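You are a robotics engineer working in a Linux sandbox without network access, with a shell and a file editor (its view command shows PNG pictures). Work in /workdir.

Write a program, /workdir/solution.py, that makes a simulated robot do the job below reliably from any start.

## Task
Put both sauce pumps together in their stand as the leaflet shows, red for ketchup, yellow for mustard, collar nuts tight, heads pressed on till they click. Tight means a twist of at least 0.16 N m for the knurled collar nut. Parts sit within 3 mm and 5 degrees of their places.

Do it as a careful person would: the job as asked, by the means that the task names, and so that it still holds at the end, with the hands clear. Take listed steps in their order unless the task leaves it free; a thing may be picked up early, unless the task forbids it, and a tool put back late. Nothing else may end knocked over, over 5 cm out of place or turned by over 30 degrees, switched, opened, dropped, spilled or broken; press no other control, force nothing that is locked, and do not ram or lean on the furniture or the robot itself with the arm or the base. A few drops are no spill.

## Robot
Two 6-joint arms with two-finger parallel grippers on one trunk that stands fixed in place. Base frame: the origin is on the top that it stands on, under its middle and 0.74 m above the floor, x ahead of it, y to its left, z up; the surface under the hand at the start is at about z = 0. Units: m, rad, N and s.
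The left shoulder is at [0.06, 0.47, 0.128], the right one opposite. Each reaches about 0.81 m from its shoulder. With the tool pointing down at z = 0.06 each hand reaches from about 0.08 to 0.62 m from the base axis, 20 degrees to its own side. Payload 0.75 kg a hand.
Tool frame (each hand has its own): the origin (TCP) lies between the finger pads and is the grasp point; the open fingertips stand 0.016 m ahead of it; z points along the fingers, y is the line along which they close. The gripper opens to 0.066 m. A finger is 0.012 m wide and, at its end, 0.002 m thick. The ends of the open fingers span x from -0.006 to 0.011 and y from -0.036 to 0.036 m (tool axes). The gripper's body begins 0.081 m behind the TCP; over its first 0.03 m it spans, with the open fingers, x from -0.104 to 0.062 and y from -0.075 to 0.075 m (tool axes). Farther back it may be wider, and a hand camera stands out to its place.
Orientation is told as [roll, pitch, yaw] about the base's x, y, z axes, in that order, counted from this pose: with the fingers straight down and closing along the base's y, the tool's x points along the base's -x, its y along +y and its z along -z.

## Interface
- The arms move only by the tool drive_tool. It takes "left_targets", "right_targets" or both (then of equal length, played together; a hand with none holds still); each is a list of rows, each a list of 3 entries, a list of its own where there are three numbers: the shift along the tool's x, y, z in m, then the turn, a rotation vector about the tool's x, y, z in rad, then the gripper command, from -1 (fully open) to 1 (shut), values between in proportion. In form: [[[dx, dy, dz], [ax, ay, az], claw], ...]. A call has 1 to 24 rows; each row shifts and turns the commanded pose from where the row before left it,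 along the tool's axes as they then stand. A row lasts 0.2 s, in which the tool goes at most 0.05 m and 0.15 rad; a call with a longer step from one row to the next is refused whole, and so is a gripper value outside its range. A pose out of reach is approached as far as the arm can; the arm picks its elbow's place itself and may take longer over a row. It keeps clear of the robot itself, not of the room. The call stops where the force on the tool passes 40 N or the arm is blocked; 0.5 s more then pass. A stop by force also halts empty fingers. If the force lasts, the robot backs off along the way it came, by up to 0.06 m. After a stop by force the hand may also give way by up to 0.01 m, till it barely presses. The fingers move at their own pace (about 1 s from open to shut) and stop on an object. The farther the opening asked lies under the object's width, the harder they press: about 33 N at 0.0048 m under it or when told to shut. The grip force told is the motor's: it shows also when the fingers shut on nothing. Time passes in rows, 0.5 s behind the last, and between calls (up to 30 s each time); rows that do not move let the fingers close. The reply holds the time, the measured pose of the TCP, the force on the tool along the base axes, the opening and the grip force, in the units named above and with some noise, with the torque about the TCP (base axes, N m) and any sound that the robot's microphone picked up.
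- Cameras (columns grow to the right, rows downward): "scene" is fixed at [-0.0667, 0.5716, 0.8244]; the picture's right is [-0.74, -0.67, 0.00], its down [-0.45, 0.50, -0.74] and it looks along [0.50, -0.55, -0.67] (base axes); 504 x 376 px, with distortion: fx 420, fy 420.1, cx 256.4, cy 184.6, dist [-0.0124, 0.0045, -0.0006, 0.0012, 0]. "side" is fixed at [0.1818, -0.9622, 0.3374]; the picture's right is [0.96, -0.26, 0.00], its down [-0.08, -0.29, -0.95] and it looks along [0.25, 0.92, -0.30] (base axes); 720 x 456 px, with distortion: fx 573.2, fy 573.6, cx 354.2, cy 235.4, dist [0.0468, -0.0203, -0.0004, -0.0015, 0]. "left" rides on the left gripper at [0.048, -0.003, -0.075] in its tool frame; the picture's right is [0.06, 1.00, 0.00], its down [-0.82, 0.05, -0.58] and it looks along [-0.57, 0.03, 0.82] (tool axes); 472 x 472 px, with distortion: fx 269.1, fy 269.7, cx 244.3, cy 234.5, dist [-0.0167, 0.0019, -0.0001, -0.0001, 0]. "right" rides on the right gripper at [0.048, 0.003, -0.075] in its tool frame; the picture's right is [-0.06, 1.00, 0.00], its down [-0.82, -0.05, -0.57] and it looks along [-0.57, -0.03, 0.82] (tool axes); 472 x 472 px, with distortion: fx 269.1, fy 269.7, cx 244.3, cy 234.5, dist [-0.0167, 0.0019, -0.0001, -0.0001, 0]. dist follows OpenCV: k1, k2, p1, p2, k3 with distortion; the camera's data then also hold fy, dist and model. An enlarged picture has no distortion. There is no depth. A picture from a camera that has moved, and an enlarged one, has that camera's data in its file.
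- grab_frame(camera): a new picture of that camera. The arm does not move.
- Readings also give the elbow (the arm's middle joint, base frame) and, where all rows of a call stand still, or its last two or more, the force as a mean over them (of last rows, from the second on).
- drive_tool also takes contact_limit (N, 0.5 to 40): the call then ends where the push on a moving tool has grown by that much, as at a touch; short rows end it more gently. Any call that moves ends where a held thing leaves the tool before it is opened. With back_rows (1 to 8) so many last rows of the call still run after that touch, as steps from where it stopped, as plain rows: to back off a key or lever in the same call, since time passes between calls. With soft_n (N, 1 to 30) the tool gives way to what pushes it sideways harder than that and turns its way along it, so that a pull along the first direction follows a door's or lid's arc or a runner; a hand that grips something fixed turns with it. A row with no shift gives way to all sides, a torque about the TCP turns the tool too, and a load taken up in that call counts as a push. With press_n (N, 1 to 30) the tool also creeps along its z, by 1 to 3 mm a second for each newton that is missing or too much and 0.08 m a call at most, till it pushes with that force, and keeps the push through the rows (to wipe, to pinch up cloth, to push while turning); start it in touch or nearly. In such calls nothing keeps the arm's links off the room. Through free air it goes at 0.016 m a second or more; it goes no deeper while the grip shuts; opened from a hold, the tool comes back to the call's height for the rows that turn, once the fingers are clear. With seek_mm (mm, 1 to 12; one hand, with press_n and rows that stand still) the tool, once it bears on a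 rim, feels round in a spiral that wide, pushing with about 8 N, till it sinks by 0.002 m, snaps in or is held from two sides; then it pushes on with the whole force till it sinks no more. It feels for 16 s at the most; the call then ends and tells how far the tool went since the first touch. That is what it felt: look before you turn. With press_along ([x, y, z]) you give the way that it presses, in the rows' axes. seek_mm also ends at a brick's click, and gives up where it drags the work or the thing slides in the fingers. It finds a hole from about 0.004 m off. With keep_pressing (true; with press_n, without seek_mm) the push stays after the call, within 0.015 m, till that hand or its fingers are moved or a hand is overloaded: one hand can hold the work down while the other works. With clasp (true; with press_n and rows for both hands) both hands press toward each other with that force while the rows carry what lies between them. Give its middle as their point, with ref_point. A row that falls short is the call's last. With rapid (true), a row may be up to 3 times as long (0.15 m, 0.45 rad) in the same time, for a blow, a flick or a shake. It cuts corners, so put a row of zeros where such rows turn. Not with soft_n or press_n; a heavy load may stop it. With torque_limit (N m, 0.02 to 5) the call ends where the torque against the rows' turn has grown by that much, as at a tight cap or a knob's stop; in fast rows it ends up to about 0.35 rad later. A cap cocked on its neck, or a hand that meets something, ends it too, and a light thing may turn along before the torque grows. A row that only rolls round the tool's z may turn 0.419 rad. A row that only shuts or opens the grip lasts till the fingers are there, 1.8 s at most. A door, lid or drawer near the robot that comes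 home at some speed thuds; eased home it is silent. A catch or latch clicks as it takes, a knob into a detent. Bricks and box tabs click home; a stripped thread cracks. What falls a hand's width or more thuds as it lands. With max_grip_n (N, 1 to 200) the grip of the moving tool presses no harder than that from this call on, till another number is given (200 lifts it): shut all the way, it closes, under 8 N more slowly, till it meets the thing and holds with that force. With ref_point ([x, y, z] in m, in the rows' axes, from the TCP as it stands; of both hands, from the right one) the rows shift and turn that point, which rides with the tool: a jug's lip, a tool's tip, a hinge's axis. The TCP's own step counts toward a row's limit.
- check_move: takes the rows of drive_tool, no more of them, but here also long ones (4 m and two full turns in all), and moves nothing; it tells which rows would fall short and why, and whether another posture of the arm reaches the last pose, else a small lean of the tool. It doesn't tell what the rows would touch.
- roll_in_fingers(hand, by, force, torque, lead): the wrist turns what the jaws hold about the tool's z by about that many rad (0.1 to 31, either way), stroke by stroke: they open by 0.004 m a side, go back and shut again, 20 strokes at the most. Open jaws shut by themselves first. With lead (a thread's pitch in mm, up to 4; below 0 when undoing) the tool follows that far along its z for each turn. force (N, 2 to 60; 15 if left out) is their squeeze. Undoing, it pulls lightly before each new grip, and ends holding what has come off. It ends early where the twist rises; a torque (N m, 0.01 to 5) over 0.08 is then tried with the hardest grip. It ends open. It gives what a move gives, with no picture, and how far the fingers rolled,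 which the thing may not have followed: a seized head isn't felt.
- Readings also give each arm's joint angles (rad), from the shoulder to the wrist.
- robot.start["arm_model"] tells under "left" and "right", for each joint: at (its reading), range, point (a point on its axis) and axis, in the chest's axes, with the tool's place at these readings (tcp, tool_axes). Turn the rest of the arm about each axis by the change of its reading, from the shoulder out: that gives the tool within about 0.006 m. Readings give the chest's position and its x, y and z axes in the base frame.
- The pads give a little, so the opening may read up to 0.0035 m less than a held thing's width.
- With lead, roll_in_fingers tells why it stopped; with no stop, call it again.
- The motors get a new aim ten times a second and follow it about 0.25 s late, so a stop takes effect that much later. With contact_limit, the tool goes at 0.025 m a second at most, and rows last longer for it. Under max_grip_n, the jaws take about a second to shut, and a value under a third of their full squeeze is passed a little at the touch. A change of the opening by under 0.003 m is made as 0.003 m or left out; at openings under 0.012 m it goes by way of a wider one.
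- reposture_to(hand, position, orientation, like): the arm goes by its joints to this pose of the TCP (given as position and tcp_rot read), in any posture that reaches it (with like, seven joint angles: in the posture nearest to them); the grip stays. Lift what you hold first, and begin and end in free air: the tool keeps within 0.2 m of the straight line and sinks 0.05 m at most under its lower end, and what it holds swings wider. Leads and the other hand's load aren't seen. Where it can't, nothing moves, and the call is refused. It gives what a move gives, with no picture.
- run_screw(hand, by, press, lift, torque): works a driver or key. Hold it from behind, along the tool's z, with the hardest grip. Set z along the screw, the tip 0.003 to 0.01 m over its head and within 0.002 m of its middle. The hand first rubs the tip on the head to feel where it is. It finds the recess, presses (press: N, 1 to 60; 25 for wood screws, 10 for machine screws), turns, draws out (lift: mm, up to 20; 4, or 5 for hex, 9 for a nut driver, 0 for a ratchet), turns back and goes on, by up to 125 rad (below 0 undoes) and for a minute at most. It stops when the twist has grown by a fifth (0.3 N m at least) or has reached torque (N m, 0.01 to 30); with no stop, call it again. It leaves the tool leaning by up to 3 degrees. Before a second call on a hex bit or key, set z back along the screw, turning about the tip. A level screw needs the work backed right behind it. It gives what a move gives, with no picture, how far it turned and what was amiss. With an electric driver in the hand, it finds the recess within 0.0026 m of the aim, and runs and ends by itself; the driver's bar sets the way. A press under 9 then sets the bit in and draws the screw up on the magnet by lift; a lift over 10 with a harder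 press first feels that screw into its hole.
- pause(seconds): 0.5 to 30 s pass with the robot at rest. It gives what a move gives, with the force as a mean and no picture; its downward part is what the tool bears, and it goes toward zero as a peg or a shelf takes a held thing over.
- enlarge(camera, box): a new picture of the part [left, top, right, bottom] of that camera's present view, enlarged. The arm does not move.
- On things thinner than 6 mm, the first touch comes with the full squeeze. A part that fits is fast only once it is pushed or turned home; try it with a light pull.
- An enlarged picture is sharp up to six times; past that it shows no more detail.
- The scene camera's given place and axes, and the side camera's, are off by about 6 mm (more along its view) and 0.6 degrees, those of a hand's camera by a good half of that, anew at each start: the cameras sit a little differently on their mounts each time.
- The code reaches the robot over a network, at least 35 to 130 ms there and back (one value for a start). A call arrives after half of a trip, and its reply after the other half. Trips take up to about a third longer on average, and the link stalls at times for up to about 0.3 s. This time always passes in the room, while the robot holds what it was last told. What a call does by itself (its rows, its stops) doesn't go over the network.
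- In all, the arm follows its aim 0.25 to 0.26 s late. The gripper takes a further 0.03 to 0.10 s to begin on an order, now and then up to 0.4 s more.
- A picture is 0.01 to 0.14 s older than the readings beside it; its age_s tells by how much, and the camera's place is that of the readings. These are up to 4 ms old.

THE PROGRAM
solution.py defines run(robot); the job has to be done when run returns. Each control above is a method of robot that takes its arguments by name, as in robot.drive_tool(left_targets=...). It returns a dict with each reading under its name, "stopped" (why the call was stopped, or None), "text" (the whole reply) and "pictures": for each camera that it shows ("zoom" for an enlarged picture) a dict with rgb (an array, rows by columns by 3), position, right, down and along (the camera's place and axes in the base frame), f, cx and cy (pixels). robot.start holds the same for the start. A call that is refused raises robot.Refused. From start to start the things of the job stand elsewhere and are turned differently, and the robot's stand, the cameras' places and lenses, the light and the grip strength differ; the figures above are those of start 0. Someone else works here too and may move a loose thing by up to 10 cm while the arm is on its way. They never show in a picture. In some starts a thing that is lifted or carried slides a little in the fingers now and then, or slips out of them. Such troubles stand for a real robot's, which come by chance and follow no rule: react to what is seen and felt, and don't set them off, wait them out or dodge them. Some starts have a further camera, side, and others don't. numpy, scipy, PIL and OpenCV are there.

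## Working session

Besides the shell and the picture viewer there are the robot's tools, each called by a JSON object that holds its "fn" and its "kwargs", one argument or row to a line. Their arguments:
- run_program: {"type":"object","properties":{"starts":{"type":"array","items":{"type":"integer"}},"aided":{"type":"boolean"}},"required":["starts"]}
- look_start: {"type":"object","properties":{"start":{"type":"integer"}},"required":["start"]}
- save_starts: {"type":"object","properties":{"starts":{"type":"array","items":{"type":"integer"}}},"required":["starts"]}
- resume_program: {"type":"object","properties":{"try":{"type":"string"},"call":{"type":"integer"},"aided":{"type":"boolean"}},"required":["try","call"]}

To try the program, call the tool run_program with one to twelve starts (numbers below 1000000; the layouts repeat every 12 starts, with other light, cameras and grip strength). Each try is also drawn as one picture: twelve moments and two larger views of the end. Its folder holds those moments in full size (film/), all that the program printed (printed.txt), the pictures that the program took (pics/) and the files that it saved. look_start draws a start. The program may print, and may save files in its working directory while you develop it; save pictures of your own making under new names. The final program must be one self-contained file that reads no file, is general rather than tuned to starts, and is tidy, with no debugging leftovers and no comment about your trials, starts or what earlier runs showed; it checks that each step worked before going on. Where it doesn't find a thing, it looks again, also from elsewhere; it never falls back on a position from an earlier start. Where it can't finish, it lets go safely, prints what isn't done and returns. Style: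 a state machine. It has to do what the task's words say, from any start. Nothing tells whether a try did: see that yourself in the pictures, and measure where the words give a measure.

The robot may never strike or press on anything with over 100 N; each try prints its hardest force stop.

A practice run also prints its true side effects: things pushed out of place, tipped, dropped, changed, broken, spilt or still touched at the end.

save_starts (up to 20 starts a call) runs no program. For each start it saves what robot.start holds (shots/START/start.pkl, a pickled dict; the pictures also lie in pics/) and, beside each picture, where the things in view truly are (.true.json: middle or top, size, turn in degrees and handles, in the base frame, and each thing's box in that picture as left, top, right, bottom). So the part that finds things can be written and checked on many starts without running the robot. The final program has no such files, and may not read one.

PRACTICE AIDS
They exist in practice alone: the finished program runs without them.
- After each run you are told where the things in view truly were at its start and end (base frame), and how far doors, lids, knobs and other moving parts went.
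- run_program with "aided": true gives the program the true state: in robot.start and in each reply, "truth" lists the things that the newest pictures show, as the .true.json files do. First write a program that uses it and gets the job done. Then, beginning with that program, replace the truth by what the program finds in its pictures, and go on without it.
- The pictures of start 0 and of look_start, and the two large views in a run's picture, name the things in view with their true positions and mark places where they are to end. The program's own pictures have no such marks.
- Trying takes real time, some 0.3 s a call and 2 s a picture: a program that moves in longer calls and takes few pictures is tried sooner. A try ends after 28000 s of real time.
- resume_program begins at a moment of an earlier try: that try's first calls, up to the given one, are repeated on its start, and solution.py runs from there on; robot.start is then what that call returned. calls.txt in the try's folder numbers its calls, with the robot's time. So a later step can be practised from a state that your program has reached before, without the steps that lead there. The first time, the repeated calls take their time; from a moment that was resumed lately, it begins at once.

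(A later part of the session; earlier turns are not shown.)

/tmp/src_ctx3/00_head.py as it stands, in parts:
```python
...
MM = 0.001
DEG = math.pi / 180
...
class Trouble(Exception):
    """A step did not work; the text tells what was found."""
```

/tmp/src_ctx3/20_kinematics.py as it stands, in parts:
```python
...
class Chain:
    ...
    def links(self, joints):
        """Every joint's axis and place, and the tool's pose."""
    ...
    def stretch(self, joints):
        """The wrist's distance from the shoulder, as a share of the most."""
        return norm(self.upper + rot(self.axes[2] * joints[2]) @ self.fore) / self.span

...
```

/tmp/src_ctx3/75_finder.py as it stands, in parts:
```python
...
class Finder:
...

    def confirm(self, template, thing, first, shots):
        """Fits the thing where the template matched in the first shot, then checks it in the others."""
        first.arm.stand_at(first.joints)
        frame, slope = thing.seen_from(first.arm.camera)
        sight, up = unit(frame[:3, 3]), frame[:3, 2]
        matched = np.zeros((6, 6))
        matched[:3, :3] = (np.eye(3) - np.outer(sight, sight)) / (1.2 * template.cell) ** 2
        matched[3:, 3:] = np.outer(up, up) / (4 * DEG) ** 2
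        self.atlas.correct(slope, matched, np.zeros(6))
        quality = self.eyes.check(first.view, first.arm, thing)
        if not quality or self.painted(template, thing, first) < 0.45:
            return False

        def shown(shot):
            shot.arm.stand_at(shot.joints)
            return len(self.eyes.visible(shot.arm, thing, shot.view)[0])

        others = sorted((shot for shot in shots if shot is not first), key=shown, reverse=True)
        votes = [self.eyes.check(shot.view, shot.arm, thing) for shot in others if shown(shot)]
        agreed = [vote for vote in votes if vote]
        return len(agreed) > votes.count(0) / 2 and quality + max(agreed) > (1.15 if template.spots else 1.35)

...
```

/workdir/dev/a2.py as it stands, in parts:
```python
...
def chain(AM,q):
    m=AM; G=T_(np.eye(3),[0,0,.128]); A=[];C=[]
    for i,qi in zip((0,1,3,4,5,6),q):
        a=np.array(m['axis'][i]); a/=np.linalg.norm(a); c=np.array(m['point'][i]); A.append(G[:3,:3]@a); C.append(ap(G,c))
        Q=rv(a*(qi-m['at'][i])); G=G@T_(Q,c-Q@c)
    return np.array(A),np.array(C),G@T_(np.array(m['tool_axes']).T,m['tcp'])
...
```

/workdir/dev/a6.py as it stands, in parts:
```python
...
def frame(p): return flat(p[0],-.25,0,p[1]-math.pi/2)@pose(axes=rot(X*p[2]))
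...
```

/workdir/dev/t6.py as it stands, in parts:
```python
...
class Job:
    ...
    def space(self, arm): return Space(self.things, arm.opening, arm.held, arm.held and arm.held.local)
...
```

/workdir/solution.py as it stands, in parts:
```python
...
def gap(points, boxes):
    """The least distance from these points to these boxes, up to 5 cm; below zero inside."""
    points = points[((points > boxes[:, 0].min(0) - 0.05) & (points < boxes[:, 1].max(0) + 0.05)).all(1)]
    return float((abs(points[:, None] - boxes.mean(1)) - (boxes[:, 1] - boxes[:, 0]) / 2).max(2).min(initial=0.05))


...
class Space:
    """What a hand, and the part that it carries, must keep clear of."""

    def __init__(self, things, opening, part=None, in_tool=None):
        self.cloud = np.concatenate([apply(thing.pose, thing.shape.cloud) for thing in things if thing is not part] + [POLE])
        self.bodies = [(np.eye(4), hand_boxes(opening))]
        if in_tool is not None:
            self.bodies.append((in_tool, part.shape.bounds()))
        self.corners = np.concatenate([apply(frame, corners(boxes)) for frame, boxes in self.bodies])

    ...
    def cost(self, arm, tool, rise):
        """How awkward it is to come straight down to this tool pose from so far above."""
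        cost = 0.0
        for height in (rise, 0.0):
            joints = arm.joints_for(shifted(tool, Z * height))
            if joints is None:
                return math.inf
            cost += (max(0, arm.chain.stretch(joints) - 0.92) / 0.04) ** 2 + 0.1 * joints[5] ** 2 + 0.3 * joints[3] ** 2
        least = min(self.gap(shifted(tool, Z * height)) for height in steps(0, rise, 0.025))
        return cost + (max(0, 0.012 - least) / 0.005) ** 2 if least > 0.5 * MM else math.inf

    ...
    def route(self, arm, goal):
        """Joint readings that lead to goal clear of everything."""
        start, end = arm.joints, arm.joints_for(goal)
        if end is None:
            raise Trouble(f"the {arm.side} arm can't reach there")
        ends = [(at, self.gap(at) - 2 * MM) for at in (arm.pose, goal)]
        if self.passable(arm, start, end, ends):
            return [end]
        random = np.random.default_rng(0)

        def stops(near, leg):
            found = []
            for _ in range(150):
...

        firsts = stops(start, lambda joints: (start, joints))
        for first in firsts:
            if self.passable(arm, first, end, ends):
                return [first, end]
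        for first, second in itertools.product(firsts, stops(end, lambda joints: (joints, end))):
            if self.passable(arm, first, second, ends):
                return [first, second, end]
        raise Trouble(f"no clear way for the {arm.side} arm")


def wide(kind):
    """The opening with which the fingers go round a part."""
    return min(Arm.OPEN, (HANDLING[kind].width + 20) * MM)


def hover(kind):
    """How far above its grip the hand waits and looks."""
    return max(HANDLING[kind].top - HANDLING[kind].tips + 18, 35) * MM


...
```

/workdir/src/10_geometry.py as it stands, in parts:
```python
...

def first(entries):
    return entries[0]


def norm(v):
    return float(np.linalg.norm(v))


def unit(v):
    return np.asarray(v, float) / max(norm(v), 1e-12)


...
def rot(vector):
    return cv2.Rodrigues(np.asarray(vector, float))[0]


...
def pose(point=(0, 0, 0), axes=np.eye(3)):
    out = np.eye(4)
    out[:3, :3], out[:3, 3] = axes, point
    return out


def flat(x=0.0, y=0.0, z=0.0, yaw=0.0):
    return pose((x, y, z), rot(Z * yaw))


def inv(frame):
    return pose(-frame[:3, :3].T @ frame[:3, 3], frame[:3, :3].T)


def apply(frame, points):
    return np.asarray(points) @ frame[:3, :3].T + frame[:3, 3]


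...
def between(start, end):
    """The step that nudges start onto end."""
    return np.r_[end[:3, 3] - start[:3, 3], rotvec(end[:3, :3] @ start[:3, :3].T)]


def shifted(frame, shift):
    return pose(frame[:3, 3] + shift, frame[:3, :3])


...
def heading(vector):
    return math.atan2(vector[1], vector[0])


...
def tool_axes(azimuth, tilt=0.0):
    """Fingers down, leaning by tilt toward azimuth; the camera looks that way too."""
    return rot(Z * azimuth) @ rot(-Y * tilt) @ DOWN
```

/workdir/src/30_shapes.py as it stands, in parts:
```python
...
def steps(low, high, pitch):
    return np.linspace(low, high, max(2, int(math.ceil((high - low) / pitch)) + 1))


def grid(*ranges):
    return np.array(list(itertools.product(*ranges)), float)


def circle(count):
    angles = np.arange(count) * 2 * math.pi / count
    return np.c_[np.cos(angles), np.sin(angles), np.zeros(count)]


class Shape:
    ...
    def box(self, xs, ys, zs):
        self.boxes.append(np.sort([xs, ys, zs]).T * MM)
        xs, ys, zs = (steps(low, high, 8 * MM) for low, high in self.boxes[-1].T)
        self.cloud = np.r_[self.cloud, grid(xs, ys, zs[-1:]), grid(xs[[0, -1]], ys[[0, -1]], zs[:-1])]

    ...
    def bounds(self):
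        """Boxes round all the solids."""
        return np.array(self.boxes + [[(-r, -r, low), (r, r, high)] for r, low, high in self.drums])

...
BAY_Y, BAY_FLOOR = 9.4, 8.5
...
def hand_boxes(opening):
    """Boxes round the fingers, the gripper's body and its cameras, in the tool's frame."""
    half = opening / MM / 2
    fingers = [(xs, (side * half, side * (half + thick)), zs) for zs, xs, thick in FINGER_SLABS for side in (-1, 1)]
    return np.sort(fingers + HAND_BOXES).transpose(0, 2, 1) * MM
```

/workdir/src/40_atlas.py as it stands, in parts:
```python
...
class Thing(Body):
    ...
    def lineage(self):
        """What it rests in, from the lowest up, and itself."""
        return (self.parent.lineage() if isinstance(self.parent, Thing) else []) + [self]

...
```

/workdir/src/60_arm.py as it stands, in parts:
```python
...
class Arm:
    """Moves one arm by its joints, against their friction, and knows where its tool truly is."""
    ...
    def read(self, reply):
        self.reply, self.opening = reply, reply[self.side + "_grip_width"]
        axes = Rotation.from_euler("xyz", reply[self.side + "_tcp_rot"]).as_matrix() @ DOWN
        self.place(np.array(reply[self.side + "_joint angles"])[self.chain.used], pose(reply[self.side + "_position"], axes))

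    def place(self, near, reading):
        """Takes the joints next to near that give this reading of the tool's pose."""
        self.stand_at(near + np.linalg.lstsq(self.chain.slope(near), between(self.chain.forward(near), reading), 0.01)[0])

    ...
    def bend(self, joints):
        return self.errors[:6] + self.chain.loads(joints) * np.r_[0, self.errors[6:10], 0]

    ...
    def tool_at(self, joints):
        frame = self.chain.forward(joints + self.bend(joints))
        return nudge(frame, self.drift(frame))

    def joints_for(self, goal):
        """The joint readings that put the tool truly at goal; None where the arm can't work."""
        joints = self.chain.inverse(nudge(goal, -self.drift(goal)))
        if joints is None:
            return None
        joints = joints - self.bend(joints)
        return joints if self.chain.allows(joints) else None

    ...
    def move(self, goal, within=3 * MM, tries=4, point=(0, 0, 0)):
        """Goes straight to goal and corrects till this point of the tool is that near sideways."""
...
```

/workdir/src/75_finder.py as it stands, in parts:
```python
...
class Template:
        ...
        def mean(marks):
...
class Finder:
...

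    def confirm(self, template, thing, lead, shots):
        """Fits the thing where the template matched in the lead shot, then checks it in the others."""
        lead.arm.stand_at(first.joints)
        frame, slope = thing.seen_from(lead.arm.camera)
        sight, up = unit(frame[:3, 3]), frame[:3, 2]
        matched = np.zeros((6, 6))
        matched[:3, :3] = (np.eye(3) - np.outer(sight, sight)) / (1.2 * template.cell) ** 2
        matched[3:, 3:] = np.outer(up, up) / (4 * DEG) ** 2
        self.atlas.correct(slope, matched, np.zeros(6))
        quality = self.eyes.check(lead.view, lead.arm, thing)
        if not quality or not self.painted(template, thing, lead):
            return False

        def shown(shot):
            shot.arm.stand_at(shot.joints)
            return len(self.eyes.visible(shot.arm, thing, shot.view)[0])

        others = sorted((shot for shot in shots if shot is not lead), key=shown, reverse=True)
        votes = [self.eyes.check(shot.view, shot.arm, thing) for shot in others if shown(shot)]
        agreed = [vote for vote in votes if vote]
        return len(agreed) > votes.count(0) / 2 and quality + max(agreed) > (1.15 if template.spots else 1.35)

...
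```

```bash
cd /workdir && ls src && cat > src/80_planner.py <<'E'
# ---------------------------------------------------------------- choosing grips and ways

class Handling(NamedTuple):
    """How one kind of part is held (mm, N, degrees)."""
    tips: float      # height of the fingertips on it
    top: float
    width: float
    squeeze: float
    steepest: float  # most lean of the fingers
    turns: int       # ways round that are as good as each other


class Seat(NamedTuple):
    """Where one kind of part goes (mm)."""
    base: str        # what it ends in
    height: float    # and how high in that
    guide: str       # what it is lined up with on its way
    mouth: float     # the height on the guide at which the two meet
    depth: float     # how far past the mouth the hand takes it
    short: float     # how much higher it may stay
    play: float


HANDLING = {
    "jar": Handling(tips=52, top=80, width=3, squeeze=30, steepest=30, turns=4),
    "lid": Handling(tips=13, top=27, width=36, squeeze=20, steepest=30, turns=4),
    "barrel": Handling(tips=96, top=104, width=28, squeeze=25, steepest=30, turns=24),
    "ball": Handling(tips=-3, top=7, width=14, squeeze=10, steepest=60, turns=24),
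    "spring": Handling(tips=38, top=56, width=19.5, squeeze=10, steepest=60, turns=24),
    "piston": Handling(tips=58, top=88, width=11.6, squeeze=20, steepest=60, turns=24),
    "nut": Handling(tips=7, top=26, width=46, squeeze=20, steepest=30, turns=24),
    "head": Handling(tips=6, top=24, width=31.5, squeeze=25, steepest=30, turns=1),
}
SEATS = {
    "jar": Seat("stand", BAY_FLOOR, "stand", mouth=41, depth=32.5, short=3, play=0.8),
    "lid": Seat("jar", 73, "jar", mouth=80, depth=7, short=2.5, play=1.0),
    "barrel": Seat("lid", -63, "lid", mouth=27, depth=90, short=3, play=0.8),
    "ball": Seat("barrel", 10.5, "barrel", mouth=104, depth=-6, short=4, play=0.1),
    "spring": Seat("barrel", 4.5, "barrel", mouth=104, depth=35, short=12, play=0.1),
    "piston": Seat("barrel", 60.5, "barrel", mouth=104, depth=43.5, short=12, play=0.3),
    "nut": Seat("lid", 27, "piston", mouth=88, depth=58.5, short=5, play=0.8),
    "head": Seat("piston", 82.5, "piston", mouth=88, depth=5.5, short=3, play=0.3),
}
PAD, TIP, POINT = np.array([(2, 0, 10), (2.5, 0, 13), (2.8, 0, 16)]) * MM
CRUISE = 0.13


class Place(NamedTuple):
    """Where a part is set down: upright, so deep under a point of a guide, or of the table (None)."""
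    guide: Thing
    mouth: np.ndarray
    depth: float

    def at(self, height=None):
        """The part's pose when it is so high over the mouth; by default, when it is all the way down."""
        rise = Z * (-self.depth if height is None else height)
        if self.guide is None:
            return shifted(self.mouth, rise)
        square = self.guide if self.guide.kind == "jar" else self.guide.lineage()[0]
        return pose((self.guide.pose @ self.mouth)[:3, 3], square.pose[:3, :3]) @ pose(rise)


def wide(kind):
    """The opening with which the fingers go round a part."""
    return min(Arm.OPEN, (HANDLING[kind].width + 20) * MM)


def hover(kind):
    """How far above its grip the hand waits and looks."""
    return max(HANDLING[kind].top - HANDLING[kind].tips + 18, 35) * MM


def grips(kind):
    """Tool poses in the part's frame."""
    handling = HANDLING[kind]
    if kind == "jar":
        holds = [(rot(Z * k * 90 * DEG) @ Y * 36 * MM, (k + flip) * 90 * DEG) for k in range(4) for flip in (0, 2)]
    else:
        holds = [(0 * Z, k * 15 * DEG) for k in range(24) if kind != "head" or 3 <= k % 12 <= 9]
    for tilt in np.arange(0, handling.steepest + 1, 10) * DEG:
        height = handling.tips + 6 * math.cos(tilt) + 6 * math.sin(tilt)
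        for point, azimuth in holds:
            axes = tool_axes(azimuth, tilt)
            yield pose(-axes @ TIP if kind == "ball" else point + Z * height * MM - axes @ PAD, axes)


def alike(kind, in_tool):
    """The part's poses in the tool that can't be told from this one."""
    if kind == "ball":
        return [pose(in_tool[:3, 3], grip[:3, :3].T) for grip in grips(kind)]
    return [in_tool @ flat(yaw=2 * math.pi * k / HANDLING[kind].turns) for k in range(HANDLING[kind].turns)]


def gap(points, boxes):
    """The least distance from these points to these boxes, up to 5 cm; below zero inside."""
    points = points[((points > boxes[:, 0].min(0) - 0.05) & (points < boxes[:, 1].max(0) + 0.05)).all(1)]
    return float((abs(points[:, None] - boxes.mean(1)) - (boxes[:, 1] - boxes[:, 0]) / 2).max(2).min(initial=0.05))


def post(centre, *tiers):
    """Points round an upright post, given as tiers of radius and top."""
    tops = [0] + [top for _, top in tiers]
    return np.concatenate([circle(int(radius / 0.003)) * radius + (*centre[:2], z)
                           for (radius, top), low in zip(tiers, tops) for z in steps(low, top, 0.02)])


class Space:
    """What a hand, and the part that it carries, must keep clear of."""

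    def __init__(self, cloud, opening, part=None, in_tool=None):
        self.cloud, self.tall = cloud, cloud[cloud[:, 2] > 0.1]
        self.bodies = [(np.eye(4), hand_boxes(opening))]
        if part:
            self.bodies.append((in_tool, part.shape.bounds()))
        self.corners = np.concatenate([apply(frame, grid(*box.T)) for frame, boxes in self.bodies for box in boxes])

    def height(self, tool):
        return float(apply(tool, self.corners)[:, 2].min())

    def gap(self, tool):
        return min([self.height(tool)] + [gap(apply(inv(tool @ frame), self.cloud), boxes) for frame, boxes in self.bodies])

    def forearm_gap(self, arm, joints):
        elbow, wrist = arm.chain.links(joints + arm.bend(joints))[1][[2, 4]]
        along = np.clip((self.tall - elbow) @ (wrist - elbow) / norm(wrist - elbow) ** 2, 0, 1)
        return float(np.linalg.norm(self.tall - elbow - along[:, None] * (wrist - elbow), axis=1).min()) - 0.045

    def cost(self, arm, tool, rise):
        """How awkward it is to come straight down to this tool pose from so far above."""
        cost = 0.0
        for height in (rise, 0.0):
            joints = arm.joints_for(shifted(tool, Z * height))
            if joints is None:
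                return math.inf
            cost += (max(0, arm.chain.stretch(joints) - 0.92) / 0.04) ** 2 + 0.1 * joints[5] ** 2 + 0.3 * joints[3] ** 2
        least = min([self.forearm_gap(arm, joints)] + [self.gap(shifted(tool, Z * z)) for z in steps(0, rise, 0.025)])
        return cost + (max(0, 0.012 - least) / 0.005) ** 2 if least > 0.5 * MM else math.inf

    def passable(self, arm, start, end, ends, cruise):
        """Whether the line between these joints keeps clear and high, the more so the farther from the way's ends."""
        count = 2 + int(abs((end - start) * (0.6, 0.6, 0.45, 0.3, 0.3, 0.15)).sum() / 0.02)
        for share in sorted(np.linspace(0, 1, count), key=lambda s: abs(s - 0.5)):
            joints = start + (end - start) * share
            tool = arm.tool_at(joints)
            aside = [(between(tool, at), least, height) for at, least, height in ends]
            clear = min([0.03] + [least + 0.3 * norm(step * (1, 1, 1, 0.1, 0.1, 0.1)) for step, least, _ in aside])
            high = min([cruise] + [height + 1.5 * max(norm(step[:2]) - 0.03, 0) for step, _, height in aside])
            if self.height(tool) < high or self.gap(tool) < clear or self.forearm_gap(arm, joints) < min(clear, 0):
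                return False
        return True

    def route(self, arm, goal):
        """Joint readings that lead to goal clear of everything; where it can be, higher than all loose things."""
        start, end = arm.joints, arm.joints_for(goal)
        if end is None:
            raise Trouble(f"the {arm.side} arm can't reach there")
        ends = [(at, self.gap(at) - 2 * MM, self.height(at) - 5 * MM) for at in (arm.pose, goal)]
        random = np.random.default_rng(0)

        def stops(near):
            found = []
            for _ in range(200):
                lift, back, side = random.uniform(0, 1, 3) * (0.25, 0.25, 0.3) * random.uniform(0.1, 1, 3)
                tool = arm.tool_at(near + ((start + end) / 2 - near) * random.uniform(0, 1) ** 3)
                inward = unit((arm.chain.shoulder - tool[:3, 3]) * (1, 1, 0))
                shift = Z * lift + inward * back + np.cross(Z, inward) * side * random.uniform(-1, 1)
                found.append(arm.joints_for(shifted(tool, shift)))
            return sorted((stop for stop in found if stop is not None), key=lambda stop: norm(stop - start) + norm(stop - end))

        for cruise in (CRUISE, 0.0):
            def free(first, second):
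                return self.passable(arm, first, second, ends, cruise)

            if free(start, end):
                return [end]
            firsts = list(itertools.islice((stop for stop in stops(start) if free(start, stop)), 12))
            for first in firsts:
                if free(first, end):
                    return [first, end]
            for second in itertools.islice((stop for stop in stops(end) if free(stop, end)), 12):
                for first in firsts:
                    if free(first, second):
                        return [first, second, end]
        raise Trouble(f"no clear way for the {arm.side} arm")


class Planner:
    """Chooses arm and grip for a part and, where no arm can well take it all the way, a place in between."""

    DETOUR = 12.0

    def __init__(self, cell, part):
        self.cell, self.part, self.kind, self.known = cell, part, part.kind, {}
        self.space = Space(cell.cloud(part), wide(part.kind))

    def cost(self, arm, tool, rise):
        key = arm, rise, *np.round(tool[:3], 4).ravel()
        if key not in self.known:
            slant = math.acos(np.clip(-tool[2, 2], -1, 1)) / (30 * DEG if self.kind == "ball" else 15 * DEG)
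            self.known[key] = 0.5 * slant ** 2 + self.space.cost(arm, tool, rise)
        return self.known[key]

    def bring(self, arm, in_tool, place):
        """The cost of setting the part down at place, and the pose in the tool to reckon with for that."""
        goal, rise = place.at(), max(place.depth, 0) + 0.02
        return min(((self.cost(arm, goal @ inv(held), rise), held) for held in alike(self.kind, in_tool)), key=first)

    def direct(self, start, place):
        """Cost, arm and grip for one move from start to place."""
        takes = [(self.cost(arm, start @ grip, hover(self.kind)), arm, grip)
                 for arm in self.cell.arms for grip in grips(self.kind)]
        best = math.inf, None, None
        for cost, arm, grip in sorted(takes, key=first):
            if cost < best[0]:
                best = min(best, (cost + self.bring(arm, inv(grip), place)[0], arm, grip), key=first)
        return best

    def spots(self, arms):
        """Free places on the table, those first that these arms reach best."""
        def ease(spot):
            tools = [(arm, pose(spot + Z * 0.08, tool_axes(heading(spot - arm.chain.shoulder)))) for arm in arms]
            return sum(min(self.cost(arm, tool, 0.05), 10) for arm, tool in tools) - 20 * room(spot)

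        def room(spot):
            return min(np.linalg.norm((self.space.cloud - spot)[:, :2], axis=1).min() - radius, 0.07)

        radius = np.linalg.norm(self.part.shape.cloud[:, :2], axis=1).max()
        free = sorted((spot for spot in self.cell.table if room(spot) > 0.025), key=ease)
        yaw = heading(self.cell.stand.pose[:3, 0])
        return [Place(None, flat(*spot, yaw), 0.0) for spot in free]

    def plan(self, place):
        """Arm, grip and place for the part's next move."""
        cost, arm, grip = self.direct(self.part.pose, place)
        options = [(cost, arm, grip, place)]
        if cost > self.DETOUR and self.kind != "ball":
            for spot in self.spots(self.cell.arms)[:4]:
                cost, arm, grip = self.direct(self.part.pose, spot)
                options.append((self.DETOUR + cost + self.direct(spot.at(), place)[0], arm, grip, spot))
        cost, *move = min(options, key=first)
        if cost == math.inf:
            raise Trouble(f"no arm can move {self.part}")
        return move

    def put_down(self, arm):
        """A place on the table for the part as this arm holds it."""
        for spot in self.spots(self.cell.arms):
            if self.bring(arm, self.part.local, spot)[0] < 3 * self.DETOUR:
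                return spot
        raise Trouble(f"no place to put {self.part} down")

    def from_above(self, axis, point, tilts):
        """Arm and tool pose (in the part's frame) that have this point of the tool on the part's axis."""
        poses = [pose(axis - axes @ point, axes) for tilt in tilts for axes in (tool_axes(k * 15 * DEG, tilt) for k in range(24))]
        cost, arm, grip = min(((self.cost(arm, self.part.pose @ grip, 0.03), arm, grip)
                               for arm in self.cell.arms for grip in poses), key=first)
        if cost == math.inf:
            raise Trouble(f"no arm reaches {self.part} from above")
        return arm, grip
E
python3 - <<'E'
s=open('/workdir/src/10_geometry.py').read()
s=s.replace('''def norm(v):''','''def first(entries):
    return entries[0]


def norm(v):''',1)
open('/workdir/src/10_geometry.py','w').write(s)
s=open('/workdir/src/80_planner.py').read()
s=s.replace('''            def free(first, second):
                return self.passable(arm, first, second, ends, cruise)

            if free(start, end):
                return [end]
            firsts = list(itertools.islice((stop for stop in stops(start) if free(start, stop)), 12))
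            for first in firsts:
                if free(first, end):
                    return [first, end]
            for second in itertools.islice((stop for stop in stops(end) if free(stop, end)), 12):
                for first in firsts:
                    if free(first, second):
                        return [first, second, end]
''','''            def free(here, there):
                return self.passable(arm, here, there, ends, cruise)

            if free(start, end):
                return [end]
            exits = list(itertools.islice((stop for stop in stops(start) if free(start, stop)), 12))
            for early in exits:
                if free(early, end):
                    return [early, end]
            for late in itertools.islice((stop for stop in stops(end) if free(stop, end)), 12):
                for early in exits:
                    if free(early, late):
                        return [early, late, end]
''')
open('/workdir/src/80_planner.py','w').write(s)
s=open('/workdir/src/75_finder.py').read()
s=s.replace('thing, first, shots','thing, lead, shots').replace('first.arm','lead.arm').replace('first.view','lead.view').replace('thing, first)','thing, lead)').replace('is not first','is not lead').replace('in the first shot','in the lead shot')
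open('/workdir/src/75_finder.py','w').write(s)
E
grep -n "first" src/*.py | grep -v "key=first"
```

```text
00_head.py
10_geometry.py
20_kinematics.py
30_shapes.py
40_atlas.py
50_vision.py
60_arm.py
70_eyes.py
75_finder.py
80_planner.py
src/10_geometry.py:3:def first(entries):
src/60_arm.py:93:        for first in range(0, len(rows), 24):
src/60_arm.py:94:            self.read(self.robot.drive_tool(**{self.side + "_targets": rows[first:first + 24]}, **options))
src/75_finder.py:119:        lead.arm.stand_at(first.joints)
src/80_planner.py:219:        """Free places on the table, those first that these arms reach best."""
```

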